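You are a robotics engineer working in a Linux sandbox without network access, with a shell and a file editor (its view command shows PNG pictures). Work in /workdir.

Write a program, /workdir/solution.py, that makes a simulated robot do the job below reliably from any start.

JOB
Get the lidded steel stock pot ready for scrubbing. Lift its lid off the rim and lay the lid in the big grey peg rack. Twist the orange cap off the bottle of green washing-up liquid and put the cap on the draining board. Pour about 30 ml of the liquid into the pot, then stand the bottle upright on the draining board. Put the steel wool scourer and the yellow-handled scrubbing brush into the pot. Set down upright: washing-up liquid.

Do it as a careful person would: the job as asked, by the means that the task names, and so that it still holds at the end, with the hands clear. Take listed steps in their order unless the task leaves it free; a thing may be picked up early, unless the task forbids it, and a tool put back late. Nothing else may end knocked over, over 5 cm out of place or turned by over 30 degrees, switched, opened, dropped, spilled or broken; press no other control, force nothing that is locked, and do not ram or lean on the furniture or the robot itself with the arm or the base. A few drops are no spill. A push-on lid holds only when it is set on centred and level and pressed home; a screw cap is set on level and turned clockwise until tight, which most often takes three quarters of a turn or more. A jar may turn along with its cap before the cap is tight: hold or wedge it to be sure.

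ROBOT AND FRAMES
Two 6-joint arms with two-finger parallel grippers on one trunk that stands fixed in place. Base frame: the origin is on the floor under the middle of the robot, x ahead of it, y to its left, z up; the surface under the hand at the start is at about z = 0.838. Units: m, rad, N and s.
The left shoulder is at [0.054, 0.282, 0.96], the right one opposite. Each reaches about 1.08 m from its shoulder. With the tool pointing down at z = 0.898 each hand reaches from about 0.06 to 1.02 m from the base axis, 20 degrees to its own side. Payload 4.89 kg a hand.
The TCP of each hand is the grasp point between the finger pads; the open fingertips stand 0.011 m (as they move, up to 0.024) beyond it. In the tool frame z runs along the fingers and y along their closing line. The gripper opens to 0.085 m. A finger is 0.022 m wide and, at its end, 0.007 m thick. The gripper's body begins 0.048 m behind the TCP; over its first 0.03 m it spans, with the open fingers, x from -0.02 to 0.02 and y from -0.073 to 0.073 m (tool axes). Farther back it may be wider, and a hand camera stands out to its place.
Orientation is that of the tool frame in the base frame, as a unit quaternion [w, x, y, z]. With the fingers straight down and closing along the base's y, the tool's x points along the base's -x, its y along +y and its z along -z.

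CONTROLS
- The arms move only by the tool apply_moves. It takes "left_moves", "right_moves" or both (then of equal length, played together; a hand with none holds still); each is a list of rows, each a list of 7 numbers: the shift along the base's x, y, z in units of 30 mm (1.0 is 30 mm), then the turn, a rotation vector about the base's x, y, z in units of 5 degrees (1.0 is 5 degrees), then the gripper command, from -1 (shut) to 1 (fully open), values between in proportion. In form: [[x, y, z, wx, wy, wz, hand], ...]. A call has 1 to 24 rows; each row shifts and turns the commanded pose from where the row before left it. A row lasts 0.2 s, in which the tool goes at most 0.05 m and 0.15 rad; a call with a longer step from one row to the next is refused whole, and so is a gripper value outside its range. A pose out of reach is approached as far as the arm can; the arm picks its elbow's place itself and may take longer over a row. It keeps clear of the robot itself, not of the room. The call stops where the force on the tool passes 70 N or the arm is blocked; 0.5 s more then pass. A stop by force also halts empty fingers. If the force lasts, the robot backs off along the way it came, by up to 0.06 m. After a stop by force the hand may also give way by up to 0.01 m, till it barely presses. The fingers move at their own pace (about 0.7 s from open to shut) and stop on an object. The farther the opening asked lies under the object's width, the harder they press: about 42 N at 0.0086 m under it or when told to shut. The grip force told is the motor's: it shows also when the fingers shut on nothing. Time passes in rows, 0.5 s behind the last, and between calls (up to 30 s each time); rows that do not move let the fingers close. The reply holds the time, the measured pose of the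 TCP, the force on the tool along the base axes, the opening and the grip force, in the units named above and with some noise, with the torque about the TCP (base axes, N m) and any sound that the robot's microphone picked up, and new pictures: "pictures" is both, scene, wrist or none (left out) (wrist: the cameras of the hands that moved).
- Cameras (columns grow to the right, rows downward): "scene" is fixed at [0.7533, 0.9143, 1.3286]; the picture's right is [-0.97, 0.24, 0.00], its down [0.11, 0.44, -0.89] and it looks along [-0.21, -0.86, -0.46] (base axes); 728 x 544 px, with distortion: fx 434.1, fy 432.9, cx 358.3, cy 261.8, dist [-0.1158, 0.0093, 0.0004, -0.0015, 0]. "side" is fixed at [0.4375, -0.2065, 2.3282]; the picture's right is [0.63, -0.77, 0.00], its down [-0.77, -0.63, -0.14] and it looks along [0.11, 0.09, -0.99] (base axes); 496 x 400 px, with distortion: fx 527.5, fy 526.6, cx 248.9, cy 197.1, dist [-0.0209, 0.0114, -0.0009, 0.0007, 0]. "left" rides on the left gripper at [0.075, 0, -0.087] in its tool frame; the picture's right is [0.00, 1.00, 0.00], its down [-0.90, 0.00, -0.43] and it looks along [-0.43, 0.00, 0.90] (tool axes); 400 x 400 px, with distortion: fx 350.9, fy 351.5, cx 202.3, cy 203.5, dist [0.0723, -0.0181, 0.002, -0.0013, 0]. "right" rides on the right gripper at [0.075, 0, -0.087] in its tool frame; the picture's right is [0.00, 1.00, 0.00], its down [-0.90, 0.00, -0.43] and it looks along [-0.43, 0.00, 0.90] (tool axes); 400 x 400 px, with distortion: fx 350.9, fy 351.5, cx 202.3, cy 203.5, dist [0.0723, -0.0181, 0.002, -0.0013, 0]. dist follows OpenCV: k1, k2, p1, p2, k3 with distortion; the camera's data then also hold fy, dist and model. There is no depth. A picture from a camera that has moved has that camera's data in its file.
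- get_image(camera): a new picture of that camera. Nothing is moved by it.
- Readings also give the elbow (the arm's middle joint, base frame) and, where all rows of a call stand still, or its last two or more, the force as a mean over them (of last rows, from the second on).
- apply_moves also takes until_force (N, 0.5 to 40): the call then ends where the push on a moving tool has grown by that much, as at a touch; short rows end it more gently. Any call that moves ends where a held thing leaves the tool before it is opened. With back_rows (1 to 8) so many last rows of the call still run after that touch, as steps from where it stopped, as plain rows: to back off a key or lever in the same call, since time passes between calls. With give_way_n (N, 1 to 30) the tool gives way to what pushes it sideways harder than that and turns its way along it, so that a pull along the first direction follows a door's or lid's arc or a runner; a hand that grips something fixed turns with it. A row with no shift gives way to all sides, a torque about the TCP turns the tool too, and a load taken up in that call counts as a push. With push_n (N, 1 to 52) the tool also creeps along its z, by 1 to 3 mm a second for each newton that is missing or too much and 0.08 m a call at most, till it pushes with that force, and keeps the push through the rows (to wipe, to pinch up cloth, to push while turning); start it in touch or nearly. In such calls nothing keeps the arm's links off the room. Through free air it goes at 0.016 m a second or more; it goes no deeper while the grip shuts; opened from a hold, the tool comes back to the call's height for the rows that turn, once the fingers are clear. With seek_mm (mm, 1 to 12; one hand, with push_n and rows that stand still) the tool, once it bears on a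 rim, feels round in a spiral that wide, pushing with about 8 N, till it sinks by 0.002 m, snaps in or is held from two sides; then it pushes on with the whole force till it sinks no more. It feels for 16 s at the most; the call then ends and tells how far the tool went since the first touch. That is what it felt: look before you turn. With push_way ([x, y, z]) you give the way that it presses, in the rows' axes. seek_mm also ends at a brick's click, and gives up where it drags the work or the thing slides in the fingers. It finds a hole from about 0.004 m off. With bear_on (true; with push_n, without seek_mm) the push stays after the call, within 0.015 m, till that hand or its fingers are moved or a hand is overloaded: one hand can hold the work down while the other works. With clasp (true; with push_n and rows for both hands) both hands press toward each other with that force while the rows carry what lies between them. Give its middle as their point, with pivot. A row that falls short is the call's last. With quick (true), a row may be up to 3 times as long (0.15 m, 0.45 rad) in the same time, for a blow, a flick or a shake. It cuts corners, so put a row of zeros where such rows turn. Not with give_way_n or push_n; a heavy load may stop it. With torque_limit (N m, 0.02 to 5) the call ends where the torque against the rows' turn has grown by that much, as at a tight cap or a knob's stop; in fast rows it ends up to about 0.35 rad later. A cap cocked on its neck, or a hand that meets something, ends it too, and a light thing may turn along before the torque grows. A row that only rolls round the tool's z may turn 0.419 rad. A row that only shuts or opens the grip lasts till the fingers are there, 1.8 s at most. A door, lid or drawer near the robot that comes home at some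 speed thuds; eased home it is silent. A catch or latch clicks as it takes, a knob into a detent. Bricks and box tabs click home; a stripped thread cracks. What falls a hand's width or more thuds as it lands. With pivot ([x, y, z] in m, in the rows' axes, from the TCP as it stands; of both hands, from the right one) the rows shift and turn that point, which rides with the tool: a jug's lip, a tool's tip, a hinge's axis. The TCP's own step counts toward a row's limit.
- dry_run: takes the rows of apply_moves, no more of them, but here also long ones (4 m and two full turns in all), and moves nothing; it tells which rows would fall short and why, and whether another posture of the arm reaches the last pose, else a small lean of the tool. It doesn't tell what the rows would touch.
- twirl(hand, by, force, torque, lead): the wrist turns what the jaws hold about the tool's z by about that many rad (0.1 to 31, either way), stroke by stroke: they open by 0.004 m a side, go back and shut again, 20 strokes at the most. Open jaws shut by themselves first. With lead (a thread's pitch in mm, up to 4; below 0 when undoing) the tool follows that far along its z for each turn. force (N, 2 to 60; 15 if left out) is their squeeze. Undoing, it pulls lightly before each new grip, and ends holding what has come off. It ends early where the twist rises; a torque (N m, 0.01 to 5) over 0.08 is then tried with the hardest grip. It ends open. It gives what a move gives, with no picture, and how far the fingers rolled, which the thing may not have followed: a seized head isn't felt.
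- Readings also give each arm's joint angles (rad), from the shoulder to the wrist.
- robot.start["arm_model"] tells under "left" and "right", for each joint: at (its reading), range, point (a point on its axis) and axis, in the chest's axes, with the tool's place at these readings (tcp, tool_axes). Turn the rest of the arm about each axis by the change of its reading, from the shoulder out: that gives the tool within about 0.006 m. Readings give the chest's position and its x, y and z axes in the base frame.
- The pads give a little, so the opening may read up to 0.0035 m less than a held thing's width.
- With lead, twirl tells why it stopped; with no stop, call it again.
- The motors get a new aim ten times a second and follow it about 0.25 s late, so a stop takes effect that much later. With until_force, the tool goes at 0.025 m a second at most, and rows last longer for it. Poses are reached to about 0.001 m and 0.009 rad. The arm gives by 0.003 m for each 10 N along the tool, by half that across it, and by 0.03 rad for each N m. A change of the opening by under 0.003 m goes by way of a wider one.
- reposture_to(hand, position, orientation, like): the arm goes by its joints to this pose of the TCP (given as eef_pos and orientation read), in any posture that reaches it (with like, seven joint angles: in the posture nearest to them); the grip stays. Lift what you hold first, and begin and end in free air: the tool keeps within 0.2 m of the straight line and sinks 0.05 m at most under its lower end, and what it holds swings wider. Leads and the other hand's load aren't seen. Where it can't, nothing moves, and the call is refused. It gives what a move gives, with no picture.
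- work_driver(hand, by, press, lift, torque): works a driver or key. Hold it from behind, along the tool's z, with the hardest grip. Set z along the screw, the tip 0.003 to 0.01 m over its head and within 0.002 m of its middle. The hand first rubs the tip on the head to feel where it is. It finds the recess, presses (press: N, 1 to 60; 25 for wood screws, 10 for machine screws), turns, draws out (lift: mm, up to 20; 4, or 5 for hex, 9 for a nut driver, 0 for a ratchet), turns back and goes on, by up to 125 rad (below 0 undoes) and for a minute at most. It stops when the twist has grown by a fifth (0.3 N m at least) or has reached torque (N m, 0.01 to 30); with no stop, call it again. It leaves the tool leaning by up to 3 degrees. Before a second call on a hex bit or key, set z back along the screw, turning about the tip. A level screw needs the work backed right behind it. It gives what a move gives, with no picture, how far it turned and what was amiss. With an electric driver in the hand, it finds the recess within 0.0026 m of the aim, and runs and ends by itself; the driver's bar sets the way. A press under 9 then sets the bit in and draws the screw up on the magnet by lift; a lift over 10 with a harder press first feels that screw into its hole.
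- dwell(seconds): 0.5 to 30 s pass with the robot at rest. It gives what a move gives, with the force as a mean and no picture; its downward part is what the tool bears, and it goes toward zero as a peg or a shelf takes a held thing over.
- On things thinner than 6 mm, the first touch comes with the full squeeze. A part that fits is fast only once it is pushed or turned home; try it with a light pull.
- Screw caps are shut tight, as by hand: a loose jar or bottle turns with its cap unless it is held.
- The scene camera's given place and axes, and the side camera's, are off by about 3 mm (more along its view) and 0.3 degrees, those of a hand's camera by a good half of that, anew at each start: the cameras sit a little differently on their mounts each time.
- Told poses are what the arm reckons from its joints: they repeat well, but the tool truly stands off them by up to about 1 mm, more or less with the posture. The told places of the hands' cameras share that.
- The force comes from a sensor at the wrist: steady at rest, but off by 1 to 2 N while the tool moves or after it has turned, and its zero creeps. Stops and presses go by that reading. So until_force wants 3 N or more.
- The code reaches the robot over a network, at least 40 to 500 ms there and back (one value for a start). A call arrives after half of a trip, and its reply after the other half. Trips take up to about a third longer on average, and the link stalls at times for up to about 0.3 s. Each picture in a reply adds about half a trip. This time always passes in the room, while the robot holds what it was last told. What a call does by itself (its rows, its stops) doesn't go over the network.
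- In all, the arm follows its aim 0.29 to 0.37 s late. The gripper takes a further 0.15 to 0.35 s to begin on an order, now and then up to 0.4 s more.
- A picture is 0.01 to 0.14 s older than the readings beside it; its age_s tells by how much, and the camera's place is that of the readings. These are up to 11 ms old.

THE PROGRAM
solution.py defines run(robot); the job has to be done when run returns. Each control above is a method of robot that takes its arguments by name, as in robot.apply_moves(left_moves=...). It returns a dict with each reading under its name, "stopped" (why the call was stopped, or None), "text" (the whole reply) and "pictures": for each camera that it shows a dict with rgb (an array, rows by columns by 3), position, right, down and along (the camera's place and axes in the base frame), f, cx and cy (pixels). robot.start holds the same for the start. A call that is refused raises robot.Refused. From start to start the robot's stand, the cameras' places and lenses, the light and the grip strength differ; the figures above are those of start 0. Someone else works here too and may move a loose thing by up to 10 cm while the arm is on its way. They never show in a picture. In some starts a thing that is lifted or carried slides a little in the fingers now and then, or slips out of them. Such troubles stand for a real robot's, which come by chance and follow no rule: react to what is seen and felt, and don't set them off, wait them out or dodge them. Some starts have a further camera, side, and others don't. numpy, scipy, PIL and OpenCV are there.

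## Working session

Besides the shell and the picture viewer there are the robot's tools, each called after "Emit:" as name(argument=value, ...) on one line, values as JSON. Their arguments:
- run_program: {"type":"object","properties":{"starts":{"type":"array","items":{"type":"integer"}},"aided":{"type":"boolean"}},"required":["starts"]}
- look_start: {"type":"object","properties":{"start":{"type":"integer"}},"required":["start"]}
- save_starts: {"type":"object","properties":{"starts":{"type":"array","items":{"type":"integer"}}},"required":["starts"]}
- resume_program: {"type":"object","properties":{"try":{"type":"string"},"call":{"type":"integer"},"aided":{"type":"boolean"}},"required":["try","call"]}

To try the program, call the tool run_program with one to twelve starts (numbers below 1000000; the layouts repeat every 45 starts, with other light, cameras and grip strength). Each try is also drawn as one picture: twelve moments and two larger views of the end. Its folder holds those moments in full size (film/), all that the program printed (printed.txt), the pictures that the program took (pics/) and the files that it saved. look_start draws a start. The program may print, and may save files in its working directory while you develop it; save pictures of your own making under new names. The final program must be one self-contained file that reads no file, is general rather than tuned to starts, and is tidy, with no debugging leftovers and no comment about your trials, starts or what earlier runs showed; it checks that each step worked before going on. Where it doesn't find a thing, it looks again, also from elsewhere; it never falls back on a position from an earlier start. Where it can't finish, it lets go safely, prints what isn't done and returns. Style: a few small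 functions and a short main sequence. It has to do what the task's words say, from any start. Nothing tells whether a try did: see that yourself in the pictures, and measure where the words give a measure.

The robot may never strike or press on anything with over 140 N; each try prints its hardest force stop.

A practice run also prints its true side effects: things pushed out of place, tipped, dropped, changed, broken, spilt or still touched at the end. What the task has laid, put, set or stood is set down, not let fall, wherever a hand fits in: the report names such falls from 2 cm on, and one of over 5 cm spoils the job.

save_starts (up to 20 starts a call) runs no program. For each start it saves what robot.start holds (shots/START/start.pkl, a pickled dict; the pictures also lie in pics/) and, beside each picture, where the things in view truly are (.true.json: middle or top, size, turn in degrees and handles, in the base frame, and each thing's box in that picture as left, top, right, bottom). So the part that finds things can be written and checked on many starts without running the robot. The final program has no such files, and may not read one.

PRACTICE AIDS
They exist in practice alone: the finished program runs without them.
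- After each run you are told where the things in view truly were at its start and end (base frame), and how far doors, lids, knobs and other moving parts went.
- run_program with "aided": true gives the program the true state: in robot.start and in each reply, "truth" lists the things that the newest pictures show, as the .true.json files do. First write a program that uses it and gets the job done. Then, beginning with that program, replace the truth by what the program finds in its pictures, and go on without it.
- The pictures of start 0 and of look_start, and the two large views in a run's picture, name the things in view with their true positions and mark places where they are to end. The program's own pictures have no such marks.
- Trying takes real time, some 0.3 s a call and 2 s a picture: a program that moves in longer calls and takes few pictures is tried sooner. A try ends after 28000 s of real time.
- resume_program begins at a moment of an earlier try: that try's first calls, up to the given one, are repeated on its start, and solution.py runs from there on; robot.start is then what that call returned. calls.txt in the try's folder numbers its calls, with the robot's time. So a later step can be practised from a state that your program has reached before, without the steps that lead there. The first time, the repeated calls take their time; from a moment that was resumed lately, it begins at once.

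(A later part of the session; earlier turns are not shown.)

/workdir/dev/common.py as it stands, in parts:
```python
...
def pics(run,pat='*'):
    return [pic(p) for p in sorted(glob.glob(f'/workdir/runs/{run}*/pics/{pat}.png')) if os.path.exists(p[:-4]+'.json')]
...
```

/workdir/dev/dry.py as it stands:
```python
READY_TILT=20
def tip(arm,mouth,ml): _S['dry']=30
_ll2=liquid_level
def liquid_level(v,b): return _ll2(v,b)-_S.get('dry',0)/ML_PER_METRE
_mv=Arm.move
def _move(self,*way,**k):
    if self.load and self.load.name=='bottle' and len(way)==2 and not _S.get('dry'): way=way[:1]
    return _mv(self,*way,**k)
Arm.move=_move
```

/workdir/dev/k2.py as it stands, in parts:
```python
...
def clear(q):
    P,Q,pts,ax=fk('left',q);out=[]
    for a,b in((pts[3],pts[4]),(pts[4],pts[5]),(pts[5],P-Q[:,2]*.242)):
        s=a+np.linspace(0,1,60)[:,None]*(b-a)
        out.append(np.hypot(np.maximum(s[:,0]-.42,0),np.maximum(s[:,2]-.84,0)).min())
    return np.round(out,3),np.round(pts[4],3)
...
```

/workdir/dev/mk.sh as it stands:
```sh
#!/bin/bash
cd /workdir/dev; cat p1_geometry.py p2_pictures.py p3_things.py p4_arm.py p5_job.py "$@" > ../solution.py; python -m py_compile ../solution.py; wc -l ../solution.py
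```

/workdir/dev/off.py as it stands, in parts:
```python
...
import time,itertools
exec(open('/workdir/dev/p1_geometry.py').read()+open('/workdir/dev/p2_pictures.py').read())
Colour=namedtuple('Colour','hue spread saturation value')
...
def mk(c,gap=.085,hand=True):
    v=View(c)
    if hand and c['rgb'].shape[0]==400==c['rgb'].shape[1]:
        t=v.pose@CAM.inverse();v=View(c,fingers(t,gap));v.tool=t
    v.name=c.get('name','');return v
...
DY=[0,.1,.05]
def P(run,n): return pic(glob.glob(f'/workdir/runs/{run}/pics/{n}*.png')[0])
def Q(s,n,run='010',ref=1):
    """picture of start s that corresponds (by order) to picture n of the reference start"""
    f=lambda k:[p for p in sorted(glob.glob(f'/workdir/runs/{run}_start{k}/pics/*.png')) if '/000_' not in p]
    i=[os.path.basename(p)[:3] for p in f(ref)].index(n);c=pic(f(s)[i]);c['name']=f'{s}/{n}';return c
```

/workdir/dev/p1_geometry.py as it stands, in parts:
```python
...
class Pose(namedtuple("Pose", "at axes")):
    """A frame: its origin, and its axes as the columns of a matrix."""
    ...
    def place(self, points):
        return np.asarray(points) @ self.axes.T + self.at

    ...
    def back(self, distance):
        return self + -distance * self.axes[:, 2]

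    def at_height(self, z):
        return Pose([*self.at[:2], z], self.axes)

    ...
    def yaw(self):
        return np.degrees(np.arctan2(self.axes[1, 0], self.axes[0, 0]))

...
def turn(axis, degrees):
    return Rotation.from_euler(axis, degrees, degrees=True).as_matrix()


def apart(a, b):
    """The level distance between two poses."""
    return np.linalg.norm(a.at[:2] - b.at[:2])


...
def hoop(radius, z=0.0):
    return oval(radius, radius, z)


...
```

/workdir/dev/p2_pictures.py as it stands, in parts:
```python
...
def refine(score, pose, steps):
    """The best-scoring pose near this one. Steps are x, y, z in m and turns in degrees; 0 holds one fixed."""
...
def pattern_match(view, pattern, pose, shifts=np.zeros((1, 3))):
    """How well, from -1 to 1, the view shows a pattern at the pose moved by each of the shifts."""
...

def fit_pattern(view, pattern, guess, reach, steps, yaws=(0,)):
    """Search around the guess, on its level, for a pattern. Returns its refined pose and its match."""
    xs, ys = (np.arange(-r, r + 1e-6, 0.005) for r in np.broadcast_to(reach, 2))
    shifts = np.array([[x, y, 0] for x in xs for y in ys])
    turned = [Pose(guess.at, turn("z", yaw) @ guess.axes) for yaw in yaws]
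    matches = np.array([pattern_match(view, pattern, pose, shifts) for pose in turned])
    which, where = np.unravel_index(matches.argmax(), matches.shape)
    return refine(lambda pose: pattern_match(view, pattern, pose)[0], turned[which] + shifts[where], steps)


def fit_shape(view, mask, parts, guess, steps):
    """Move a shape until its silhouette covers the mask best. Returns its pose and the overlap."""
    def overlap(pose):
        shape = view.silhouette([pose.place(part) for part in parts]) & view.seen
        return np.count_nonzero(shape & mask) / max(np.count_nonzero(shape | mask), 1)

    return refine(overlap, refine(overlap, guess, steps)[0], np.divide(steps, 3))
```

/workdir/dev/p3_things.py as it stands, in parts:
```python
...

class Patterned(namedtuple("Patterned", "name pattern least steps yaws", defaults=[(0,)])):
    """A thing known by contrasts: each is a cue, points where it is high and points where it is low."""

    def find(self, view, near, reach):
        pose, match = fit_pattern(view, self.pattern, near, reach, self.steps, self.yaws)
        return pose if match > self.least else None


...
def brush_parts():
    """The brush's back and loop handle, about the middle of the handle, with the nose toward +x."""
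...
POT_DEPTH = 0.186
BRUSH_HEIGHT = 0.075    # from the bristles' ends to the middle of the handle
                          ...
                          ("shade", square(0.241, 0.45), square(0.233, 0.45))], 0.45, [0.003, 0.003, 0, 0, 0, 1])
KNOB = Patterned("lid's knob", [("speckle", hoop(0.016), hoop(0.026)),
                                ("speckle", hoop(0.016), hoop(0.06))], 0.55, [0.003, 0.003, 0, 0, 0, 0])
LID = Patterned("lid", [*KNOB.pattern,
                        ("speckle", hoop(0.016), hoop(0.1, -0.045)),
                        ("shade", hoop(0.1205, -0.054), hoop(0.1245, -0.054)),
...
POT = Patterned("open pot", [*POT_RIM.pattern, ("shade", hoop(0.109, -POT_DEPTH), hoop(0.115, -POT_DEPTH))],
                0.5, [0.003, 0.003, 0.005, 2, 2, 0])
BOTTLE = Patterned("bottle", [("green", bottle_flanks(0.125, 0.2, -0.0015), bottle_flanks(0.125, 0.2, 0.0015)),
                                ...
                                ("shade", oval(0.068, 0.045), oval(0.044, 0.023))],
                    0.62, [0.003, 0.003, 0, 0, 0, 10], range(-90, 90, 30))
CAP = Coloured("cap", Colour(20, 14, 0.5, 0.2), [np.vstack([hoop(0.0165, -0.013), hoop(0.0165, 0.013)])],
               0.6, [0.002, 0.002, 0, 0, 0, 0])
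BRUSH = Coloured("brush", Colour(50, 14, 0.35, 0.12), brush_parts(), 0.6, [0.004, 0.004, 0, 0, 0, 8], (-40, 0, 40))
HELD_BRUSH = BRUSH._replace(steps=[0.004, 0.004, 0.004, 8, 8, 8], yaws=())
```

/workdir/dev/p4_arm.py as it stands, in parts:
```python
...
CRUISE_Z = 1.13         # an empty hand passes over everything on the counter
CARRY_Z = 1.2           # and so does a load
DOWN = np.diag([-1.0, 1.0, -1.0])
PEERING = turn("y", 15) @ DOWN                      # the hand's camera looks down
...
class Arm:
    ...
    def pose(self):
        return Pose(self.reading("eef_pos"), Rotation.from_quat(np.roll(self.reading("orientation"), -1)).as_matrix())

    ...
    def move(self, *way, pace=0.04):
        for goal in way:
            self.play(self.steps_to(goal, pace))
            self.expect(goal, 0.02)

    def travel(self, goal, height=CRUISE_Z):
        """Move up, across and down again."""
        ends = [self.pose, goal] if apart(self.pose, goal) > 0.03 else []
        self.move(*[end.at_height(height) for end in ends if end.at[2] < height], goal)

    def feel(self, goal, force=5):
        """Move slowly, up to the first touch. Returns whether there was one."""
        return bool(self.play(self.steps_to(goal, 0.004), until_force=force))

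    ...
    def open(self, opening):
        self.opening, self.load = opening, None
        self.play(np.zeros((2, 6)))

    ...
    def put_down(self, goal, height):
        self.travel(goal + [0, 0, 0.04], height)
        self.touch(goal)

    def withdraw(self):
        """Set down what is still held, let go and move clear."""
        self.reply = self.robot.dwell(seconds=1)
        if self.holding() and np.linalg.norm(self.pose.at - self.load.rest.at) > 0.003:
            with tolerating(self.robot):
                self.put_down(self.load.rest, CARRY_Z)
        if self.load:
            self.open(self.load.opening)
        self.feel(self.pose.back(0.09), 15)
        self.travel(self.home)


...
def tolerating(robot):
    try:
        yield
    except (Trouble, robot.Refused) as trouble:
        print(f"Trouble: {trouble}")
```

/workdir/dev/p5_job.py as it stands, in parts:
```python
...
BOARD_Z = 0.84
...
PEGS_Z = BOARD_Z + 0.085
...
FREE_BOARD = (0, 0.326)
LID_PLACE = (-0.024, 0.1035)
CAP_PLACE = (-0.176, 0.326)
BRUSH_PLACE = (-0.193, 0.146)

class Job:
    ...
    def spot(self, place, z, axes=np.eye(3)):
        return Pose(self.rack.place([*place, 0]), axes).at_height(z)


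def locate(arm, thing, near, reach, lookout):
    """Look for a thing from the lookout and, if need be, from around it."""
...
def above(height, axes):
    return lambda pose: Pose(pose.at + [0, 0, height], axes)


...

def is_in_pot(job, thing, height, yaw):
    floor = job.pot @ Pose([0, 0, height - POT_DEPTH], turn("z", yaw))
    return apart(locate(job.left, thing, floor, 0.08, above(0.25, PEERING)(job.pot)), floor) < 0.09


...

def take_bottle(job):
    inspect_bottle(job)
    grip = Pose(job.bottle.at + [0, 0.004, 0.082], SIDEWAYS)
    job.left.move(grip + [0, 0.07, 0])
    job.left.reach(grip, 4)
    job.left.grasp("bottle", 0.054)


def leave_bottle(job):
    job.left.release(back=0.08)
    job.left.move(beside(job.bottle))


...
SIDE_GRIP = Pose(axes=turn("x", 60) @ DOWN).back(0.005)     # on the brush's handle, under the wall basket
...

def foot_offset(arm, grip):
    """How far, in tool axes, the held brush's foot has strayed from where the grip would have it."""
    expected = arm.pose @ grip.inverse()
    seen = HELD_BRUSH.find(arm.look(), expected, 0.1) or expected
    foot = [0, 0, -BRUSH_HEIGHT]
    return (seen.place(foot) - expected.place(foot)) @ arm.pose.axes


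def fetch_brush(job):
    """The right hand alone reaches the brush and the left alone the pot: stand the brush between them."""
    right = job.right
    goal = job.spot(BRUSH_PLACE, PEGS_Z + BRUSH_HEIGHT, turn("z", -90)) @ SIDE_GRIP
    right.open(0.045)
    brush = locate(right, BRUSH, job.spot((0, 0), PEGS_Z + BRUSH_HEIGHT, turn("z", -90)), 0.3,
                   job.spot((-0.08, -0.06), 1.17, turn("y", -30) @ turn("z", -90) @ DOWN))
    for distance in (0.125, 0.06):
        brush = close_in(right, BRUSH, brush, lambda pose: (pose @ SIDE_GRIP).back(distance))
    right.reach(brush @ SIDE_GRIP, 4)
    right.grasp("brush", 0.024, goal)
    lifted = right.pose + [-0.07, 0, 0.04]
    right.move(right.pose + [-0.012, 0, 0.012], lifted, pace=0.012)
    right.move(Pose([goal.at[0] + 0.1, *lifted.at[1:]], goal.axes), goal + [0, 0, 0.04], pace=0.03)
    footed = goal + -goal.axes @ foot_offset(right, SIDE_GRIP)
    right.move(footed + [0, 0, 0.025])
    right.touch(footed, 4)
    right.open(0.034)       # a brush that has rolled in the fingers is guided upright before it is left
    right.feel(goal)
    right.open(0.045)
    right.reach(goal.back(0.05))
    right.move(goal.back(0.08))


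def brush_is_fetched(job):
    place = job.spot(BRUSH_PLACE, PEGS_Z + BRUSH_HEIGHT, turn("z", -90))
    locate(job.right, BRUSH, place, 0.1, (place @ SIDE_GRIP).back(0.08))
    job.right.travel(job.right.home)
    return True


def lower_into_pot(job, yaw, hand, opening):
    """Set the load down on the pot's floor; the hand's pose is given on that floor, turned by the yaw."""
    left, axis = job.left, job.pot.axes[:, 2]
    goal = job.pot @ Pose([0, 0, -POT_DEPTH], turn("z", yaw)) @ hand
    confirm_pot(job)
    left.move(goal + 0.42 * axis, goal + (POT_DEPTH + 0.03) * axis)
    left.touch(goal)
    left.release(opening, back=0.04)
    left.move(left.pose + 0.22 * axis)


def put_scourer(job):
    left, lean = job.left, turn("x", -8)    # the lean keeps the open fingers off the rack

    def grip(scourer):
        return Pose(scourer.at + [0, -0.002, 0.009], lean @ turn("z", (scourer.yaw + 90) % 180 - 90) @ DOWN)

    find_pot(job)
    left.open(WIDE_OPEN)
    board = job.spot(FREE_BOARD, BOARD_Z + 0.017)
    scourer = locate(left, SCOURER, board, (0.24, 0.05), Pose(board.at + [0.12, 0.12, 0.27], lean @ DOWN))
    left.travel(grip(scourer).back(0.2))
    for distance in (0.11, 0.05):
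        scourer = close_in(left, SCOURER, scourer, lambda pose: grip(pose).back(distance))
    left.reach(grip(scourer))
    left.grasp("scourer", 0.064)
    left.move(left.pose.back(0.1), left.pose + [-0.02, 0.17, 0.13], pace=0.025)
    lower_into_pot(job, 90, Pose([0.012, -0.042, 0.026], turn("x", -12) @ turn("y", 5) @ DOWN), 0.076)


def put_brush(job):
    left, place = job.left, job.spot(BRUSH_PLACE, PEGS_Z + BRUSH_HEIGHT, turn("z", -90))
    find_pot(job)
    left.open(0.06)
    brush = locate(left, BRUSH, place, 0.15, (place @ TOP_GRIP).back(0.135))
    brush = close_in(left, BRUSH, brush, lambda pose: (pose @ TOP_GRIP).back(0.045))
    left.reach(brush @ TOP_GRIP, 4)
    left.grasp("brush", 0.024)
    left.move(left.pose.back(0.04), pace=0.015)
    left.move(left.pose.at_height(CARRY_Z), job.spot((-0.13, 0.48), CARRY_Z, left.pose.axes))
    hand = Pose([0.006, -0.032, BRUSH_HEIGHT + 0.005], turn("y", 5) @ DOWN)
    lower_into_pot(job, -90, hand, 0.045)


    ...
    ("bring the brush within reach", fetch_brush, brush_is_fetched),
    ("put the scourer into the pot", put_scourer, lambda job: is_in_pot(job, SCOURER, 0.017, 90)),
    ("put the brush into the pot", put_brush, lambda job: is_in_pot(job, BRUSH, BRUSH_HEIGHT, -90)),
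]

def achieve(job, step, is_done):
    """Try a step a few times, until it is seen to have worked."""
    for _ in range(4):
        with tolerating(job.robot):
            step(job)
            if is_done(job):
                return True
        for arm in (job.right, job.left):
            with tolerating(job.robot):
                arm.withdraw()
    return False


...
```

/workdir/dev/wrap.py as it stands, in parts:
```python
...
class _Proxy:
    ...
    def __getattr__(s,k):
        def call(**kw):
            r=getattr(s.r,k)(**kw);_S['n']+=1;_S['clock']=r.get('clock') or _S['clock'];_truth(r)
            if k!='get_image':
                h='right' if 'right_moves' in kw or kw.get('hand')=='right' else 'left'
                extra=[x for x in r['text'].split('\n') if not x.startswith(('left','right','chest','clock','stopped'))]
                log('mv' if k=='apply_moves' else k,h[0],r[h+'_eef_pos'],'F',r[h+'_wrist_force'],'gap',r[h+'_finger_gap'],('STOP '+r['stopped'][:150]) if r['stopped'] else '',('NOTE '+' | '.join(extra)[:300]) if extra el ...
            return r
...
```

```bash
cd /workdir/dev; cat > ed.py <<'E'
def edit(path,*pairs):
    s=open(path).read()
    for a,b in pairs:
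        assert s.count(a)==1,(s.count(a),a)
        s=s.replace(a,b)
    open(path,'w').write(s)
E
python - <<'E'
from ed import edit
edit('p5_job.py',
("CAP_PLACE = (-0.176, 0.326)\nBRUSH_PLACE = (-0.193, 0.146)","CAP_PLACE = (-0.14, 0.322)\nBRUSH_PLACE = (-0.212, 0.355)"),
('''    goal = job.spot(BRUSH_PLACE, PEGS_Z + BRUSH_HEIGHT, turn("z", -90)) @ SIDE_GRIP\n''','''    goal = brush_place(job) @ SIDE_GRIP\n'''),
('''def foot_offset(''','''def brush_place(job):
    return job.spot(BRUSH_PLACE, BOARD_Z + BRUSH_HEIGHT, turn("z", -90))


def foot_offset('''),
("goal + [0, 0, 0.04], pace=0.03)\n","goal.at_height(lifted.at[2]),\n               goal + [0, 0, 0.03], pace=0.03)\n"),
('''    place = job.spot(BRUSH_PLACE, PEGS_Z + BRUSH_HEIGHT, turn("z", -90))
    locate(job.right''','''    place = brush_place(job)
    locate(job.right'''),
('''left, place = job.left, job.spot(BRUSH_PLACE, PEGS_Z + BRUSH_HEIGHT, turn("z", -90))''','left, place = job.left, brush_place(job)'),
('def lower_into_pot(job, yaw, hand, opening):','def lower_into_pot(job, hand, opening):'),
('given on that floor, turned by the yaw.','given from the middle of that floor.'),
('Pose([0, 0, -POT_DEPTH], turn("z", yaw)) @ hand','Pose([0, 0, -POT_DEPTH]) @ hand'),
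('lower_into_pot(job, 90, ','lower_into_pot(job, '),
('''    left.move(left.pose.at_height(CARRY_Z), job.spot((-0.13, 0.48), CARRY_Z, left.pose.axes))
    hand = Pose([0.006, -0.032, BRUSH_HEIGHT + 0.005], turn("y", 5) @ DOWN)
    lower_into_pot(job, -90, hand, 0.045)''','''    left.move(left.pose + [0.06, 0.16, 0.03])
    lower_into_pot(job, Pose([0.006, 0.032, BRUSH_HEIGHT + 0.005], turn("y", 5) @ DOWN), 0.045)'''),
('Pose(board.at + [0.12, 0.12, 0.27], lean @ DOWN))','above(0.28, PEERING)(board + [0.1, 0.02, 0]))'),
('def is_in_pot(job, thing, height, yaw):','def is_in_pot(job, thing, height):'),
('height - POT_DEPTH], turn("z", yaw))','height - POT_DEPTH])'),
('SCOURER, 0.017, 90)','SCOURER, 0.017)'),('is_in_pot(job, BRUSH, BRUSH_HEIGHT, -90)','is_in_pot(job, BRUSH._replace(least=0.35), BRUSH_HEIGHT)'),
('''def achieve(job, step, is_done):
    """Try a step a few times, until it is seen to have worked."""
    for _ in range(4):
        with tolerating(job.robot):
            step(job)
            if is_done(job):
                return True
        for arm in (job.right, job.left):
            with tolerating(job.robot):
                arm.withdraw()
    return False
''','''def attempt(job, action):
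    """The action's result; in trouble, None, after both hands have let go and moved clear."""
    with tolerating(job.robot):
        return action(job)
    for arm in (job.right, job.left):
        with tolerating(job.robot):
            arm.withdraw()
    return None


def achieve(job, step, is_done):
    """Try a step a few times, until it is seen to have worked."""
    for _ in range(4):
        attempt(job, step)
        if attempt(job, is_done):
            return True
    return False
'''),
('''    take_bottle(job)
    hover = above(0.07, DOWN)
''','''    take_bottle(job)
    centre_bottle(job)
    hover = above(0.07, DOWN)
'''),
('''def leave_bottle(job):''','''def centre_bottle(job):
    """Bring the held bottle to the middle of the free board, where both hands have room to work."""
    middle = job.spot(FREE_BOARD, BOARD_Z)
    if apart(job.bottle, middle) > 0.03:
        job.left.put_down(job.left.pose + (middle.at - job.bottle.at), job.left.pose.at[2] + 0.04)
        job.bottle = middle


def leave_bottle(job):'''),
)
edit('p3_things.py',('brush_parts(), 0.6,','brush_parts(), 0.78,'),
('''[("speckle", hoop(0.016), hoop(0.026)),
                                ("speckle", hoop(0.016), hoop(0.06))], 0.55, [0.003, 0.003, 0, 0, 0, 0])''','''[("speckle", hoop(0.016, -0.008), hoop(radius, -0.008)) for radius in (0.026, 0.06)],
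                 0.55, [0.003, 0.003, 0, 0, 0, 0])'''),
('("speckle", hoop(0.016), hoop(0.1, -0.045))','("speckle", hoop(0.016, -0.008), hoop(0.1, -0.045))'))
edit('p4_arm.py',('''        self.feel(self.pose.back(0.09), 15)
        self.travel(self.home)''','''        if self.pose.at[2] < CRUISE_Z:
            self.feel(self.pose.back(0.09), 15)
        self.travel(self.home)'''))
edit('off.py',("open('/workdir/dev/p2_pictures.py').read())","open('/workdir/dev/p2_pictures.py').read()+open('/workdir/dev/p3_things.py').read())"))
edit('wrap.py',("'clock','stopped'))]","'clock','stopped','hardest','stops so'))]"))
E
cat > t12.py <<'E'
from off import *
def sh(p,m,D): return f'{((p.at-D-[.599,.3145,.746])*1000).round().astype(int)}{((p.place([0,0,-.186])-D-[.609,.319,.559])*1000).round().astype(int)} t{p.tilt:.1f} {m:.2f} |'
L=[(1,P('011_start1',n)) for n in [p['name'] for p in pics('011_start1','*left') if abs(p['position'][2]-1.1)<.02 and abs(p['position'][1]-.42)<.03][:3]]]+[(s,Q(s,'092')) for s in range(1,7)]
for s,c in L:
    D=np.array([0,DY[s%3],0]);v=mk(c);o=[]
    for pat in(POT.pattern,POT.pattern+[('shade',hoop(.1,-.186),hoop(.124,-.186))]):
        p,m=fit_pattern(v,pat,Pose(D+[.611,.326,.746]),.14,POT.steps);o.append(sh(p,m,D))
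        p,m=refine(lambda p:pattern_match(v,pat,p)[0],p,-np.array(POT.steps));o.append(sh(p,m,D))
    print(s,*o)
E
python t12.py
```

```text
  File "/workdir/dev/t12.py", line 3
    L=[(1,P('011_start1',n)) for n in [p['name'] for p in pics('011_start1','*left') if abs(p['position'][2]-1.1)<.02 and abs(p['position'][1]-.42)<.03][:3]]]+[(s,Q(s,'092')) for s in range(1,7)]
                                                                                                                                                             ^
SyntaxError: unmatched ']'
```

```bash
cd /workdir/dev; sed -i 's/\[:3\]\]\]+/[:3]]+/' t12.py; python t12.py
```

```text
1 [-83  87  -3][-96  85  -2] t1.4 0.27 | [-83  87  -3][-96  85  -2] t1.4 0.27 | [ -85 -104    4][ -93 -104    5] t1.5 0.36 | [ -85 -104    4][ -93 -104    5] t1.5 0.36 |
1 [ 2 -1  1][-9  0  2] t1.6 0.71 | [ 2 -1  1][-9 -1  2] t1.5 0.71 | [ 1 -1  1][-9  0  2] t1.7 0.72 | [0 0 0][-2 -2  2] t2.5 0.78 |
1 [ 2 -2  2][-9  0  3] t2.0 0.71 | [ 2 -2  1][-9  0  3] t2.0 0.71 | [ 2 -2  1][-9 -1  2] t1.7 0.72 | [ 2 -2  1][-9 -1  2] t1.7 0.72 |
1 [ 2 -2  1][-10   0   2] t1.8 0.70 | [ 2 -2  1][-9  0  2] t1.8 0.70 | [ 2 -2  1][-9  0  2] t1.9 0.71 | [ 1 -2  1][-9  0  2] t1.8 0.71 |
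2 [-2 -1  6][-4  0  7] t2.8 0.81 | [-2 -1  6][-4  0  7] t2.8 0.81 | [ 0 -2  4][-10   1   6] t2.1 0.70 | [ 1 -2  4][-10   1   5] t2.2 0.71 |
3 [-1  0  3][-3  0  4] t2.8 0.81 | [-1  0  3][-3  0  4] t2.8 0.81 | [-1  0  3][-3  0  4] t2.8 0.78 | [-1  0  3][-3  0  4] t2.8 0.78 |
4 [ 0 -2  0][-2 -2  1] t2.8 0.82 | [ 0 -2  0][-2 -2  1] t2.8 0.82 | [ 3 -2 -2][-7  0 -1] t1.9 0.71 | [ 0 -2  0][-2 -2  1] t2.8 0.79 |
5 [ 0 -3  2][-1 -4  3] t2.9 0.81 | [ 0 -3  2][-1 -4  3] t2.9 0.81 | [ 0 -3  2][-2 -4  3] t2.9 0.79 | [ 0 -3  2][-2 -4  3] t2.9 0.79 |
6 [3 0 0][2 1 2] t3.1 0.79 | [3 0 0][2 1 2] t3.1 0.79 | [ 5  0 -1][-4  2  0] t2.1 0.67 | [3 0 0][2 1 2] t3.2 0.75 |
```

```bash
cd /workdir/dev; cat > t12.py <<'E'
from off import *
def sh(p,m,D): return f'{((p.place([0,0,-.186])-D-[.609,.319,.559])*1000).round().astype(int)} t{p.tilt:.1f} {m:.2f} |'
L=[(1,P('011_start1',n)) for n in [p['name'] for p in pics('011_start1','*left') if abs(p['position'][2]-1.1)<.02 and abs(p['position'][1]-.42)<.03][1:4]]]+[(s,Q(s,'092')) for s in range(1,7)]+[(s,Q(s,'154')) for s in(1,3,4,5,6)]
for s,c in L:
    D=np.array([0,DY[s%3],0]);v=mk(c);o=[];pat=POT.pattern;sc=lambda p:pattern_match(v,pat,p)[0]
    p0,m=fit_pattern(v,pat,Pose(D+[.611,.326,.746]),.14,[.003,.003,0,0,0,0])
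    t=time.time()
    o.append(sh(*max((refine(sc,p0,np.multiply([.003,.003,.005,3,3,0],k)) for k in(1,-1)),key=lambda f:f[1]),D))
    p,m=fit_pattern(v,pat,Pose(D+[.611,.326,.746]),.14,POT.steps);t=time.time()
    o.append(sh(*max((fit_pattern(v,pat,Pose(p.at,turn('xy',a)),.005,POT.steps) for a in((3,0),(-3,0),(0,3),(0,-3))),key=lambda f:f[1]),D))
    print(s,*o,round(time.time()-t,1))
E
python t12.py
```

```text
  File "/workdir/dev/t12.py", line 3
    L=[(1,P('011_start1',n)) for n in [p['name'] for p in pics('011_start1','*left') if abs(p['position'][2]-1.1)<.02 and abs(p['position'][1]-.42)<.03][1:4]]]+[(s,Q(s,'092')) for s in range(1,7)]+[(s,Q(s,'154')) for s in(1,3,4,5,6)]
                                                                                                                                                              ^
SyntaxError: unmatched ']'
```

```bash
cd /workdir/dev; sed -i 's/\[1:4\]\]\]+/[1:4]]+/' t12.py; python t12.py
```

```text
1 [-3 -1  5] t3.0 0.84 | [-3 -1  5] t3.0 0.84 | 1.0
1 [-9  0  3] t2.0 0.71 | [-3 -2  5] t3.0 0.84 | 0.6
1 [-2 -2  4] t3.3 0.87 | [-2 -2  4] t3.3 0.87 | 0.7
1 [-3 -2  4] t2.9 0.83 | [-3 -2  4] t3.0 0.83 | 0.8
2 [-4  0  7] t2.8 0.81 | [-4  0  7] t2.9 0.81 | 0.6
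3 [-3  0  4] t2.8 0.80 | [-3  0  4] t2.9 0.81 | 0.8
4 [-2 -2  1] t2.8 0.82 | [-2 -2  1] t2.8 0.82 | 0.9
5 [-2 -4  3] t2.9 0.81 | [-2 -4  3] t2.9 0.81 | 0.8
6 [2 1 2] t3.1 0.79 | [2 1 2] t3.0 0.79 | 0.8
1 [-1 -2  2] t3.3 0.85 | [-1 -2  2] t3.1 0.85 | 1.1
3 [-3  0  3] t2.9 0.82 | [-3  0  3] t2.9 0.82 | 1.0
4 [-1 -2  0] t2.9 0.86 | [-2 -2  1] t2.9 0.86 | 0.7
5 [-2 -4  2] t3.1 0.82 | [-2 -4  2] t3.0 0.82 | 0.8
6 [2 1 1] t3.3 0.82 | [2 1 1] t3.2 0.82 | 0.9
```

```bash
cd /workdir/dev; python - <<'E'
from ed import edit
s=open('p2_pictures.py').read()
a=s.index('def fit_pattern');b=s.index('def fit_shape')
s=s[:a]+'''def fit_pattern(view, pattern, guess, reach, steps):
    """Search around the guess, on its level, for a pattern. Returns its refined pose and its match."""
    xs, ys = (np.arange(-r, r + 1e-6, 0.005) for r in np.broadcast_to(reach, 2))
    shifts = np.array([[x, y, 0] for x in xs for y in ys])
    start = guess + shifts[pattern_match(view, pattern, guess, shifts).argmax()]
    return refine(lambda pose: pattern_match(view, pattern, pose)[0], start, steps)


'''+s[b:]
open('p2_pictures.py','w').write(s)
edit('p3_things.py',
('"name pattern least steps yaws", defaults=[(0,)]','"name pattern least steps turns", defaults=[[(0, 0, 0)]]'),
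('''        pose, match = fit_pattern(view, self.pattern, near, reach, self.steps, self.yaws)
''','''        guesses = [Pose(near.at, turn("xyz", angles) @ near.axes) for angles in self.turns]
        fits = [fit_pattern(view, self.pattern, guess, reach, self.steps) for guess in guesses]
        pose, match = max(fits, key=lambda fit: fit[1])
'''),
('0.5, [0.003, 0.003, 0.005, 2, 2, 0])','0.5, [0.003, 0.003, 0.005, 2, 2, 0], [(0, 0, 0), (3, 0, 0), (-3, 0, 0), (0, 3, 0), (0, -3, 0)])'),
('range(-90, 90, 30))','[(0, 0, yaw) for yaw in range(-90, 90, 30)])'))
E
./mk.sh wrap.py dry.py
```

```text
798 ../solution.py
```

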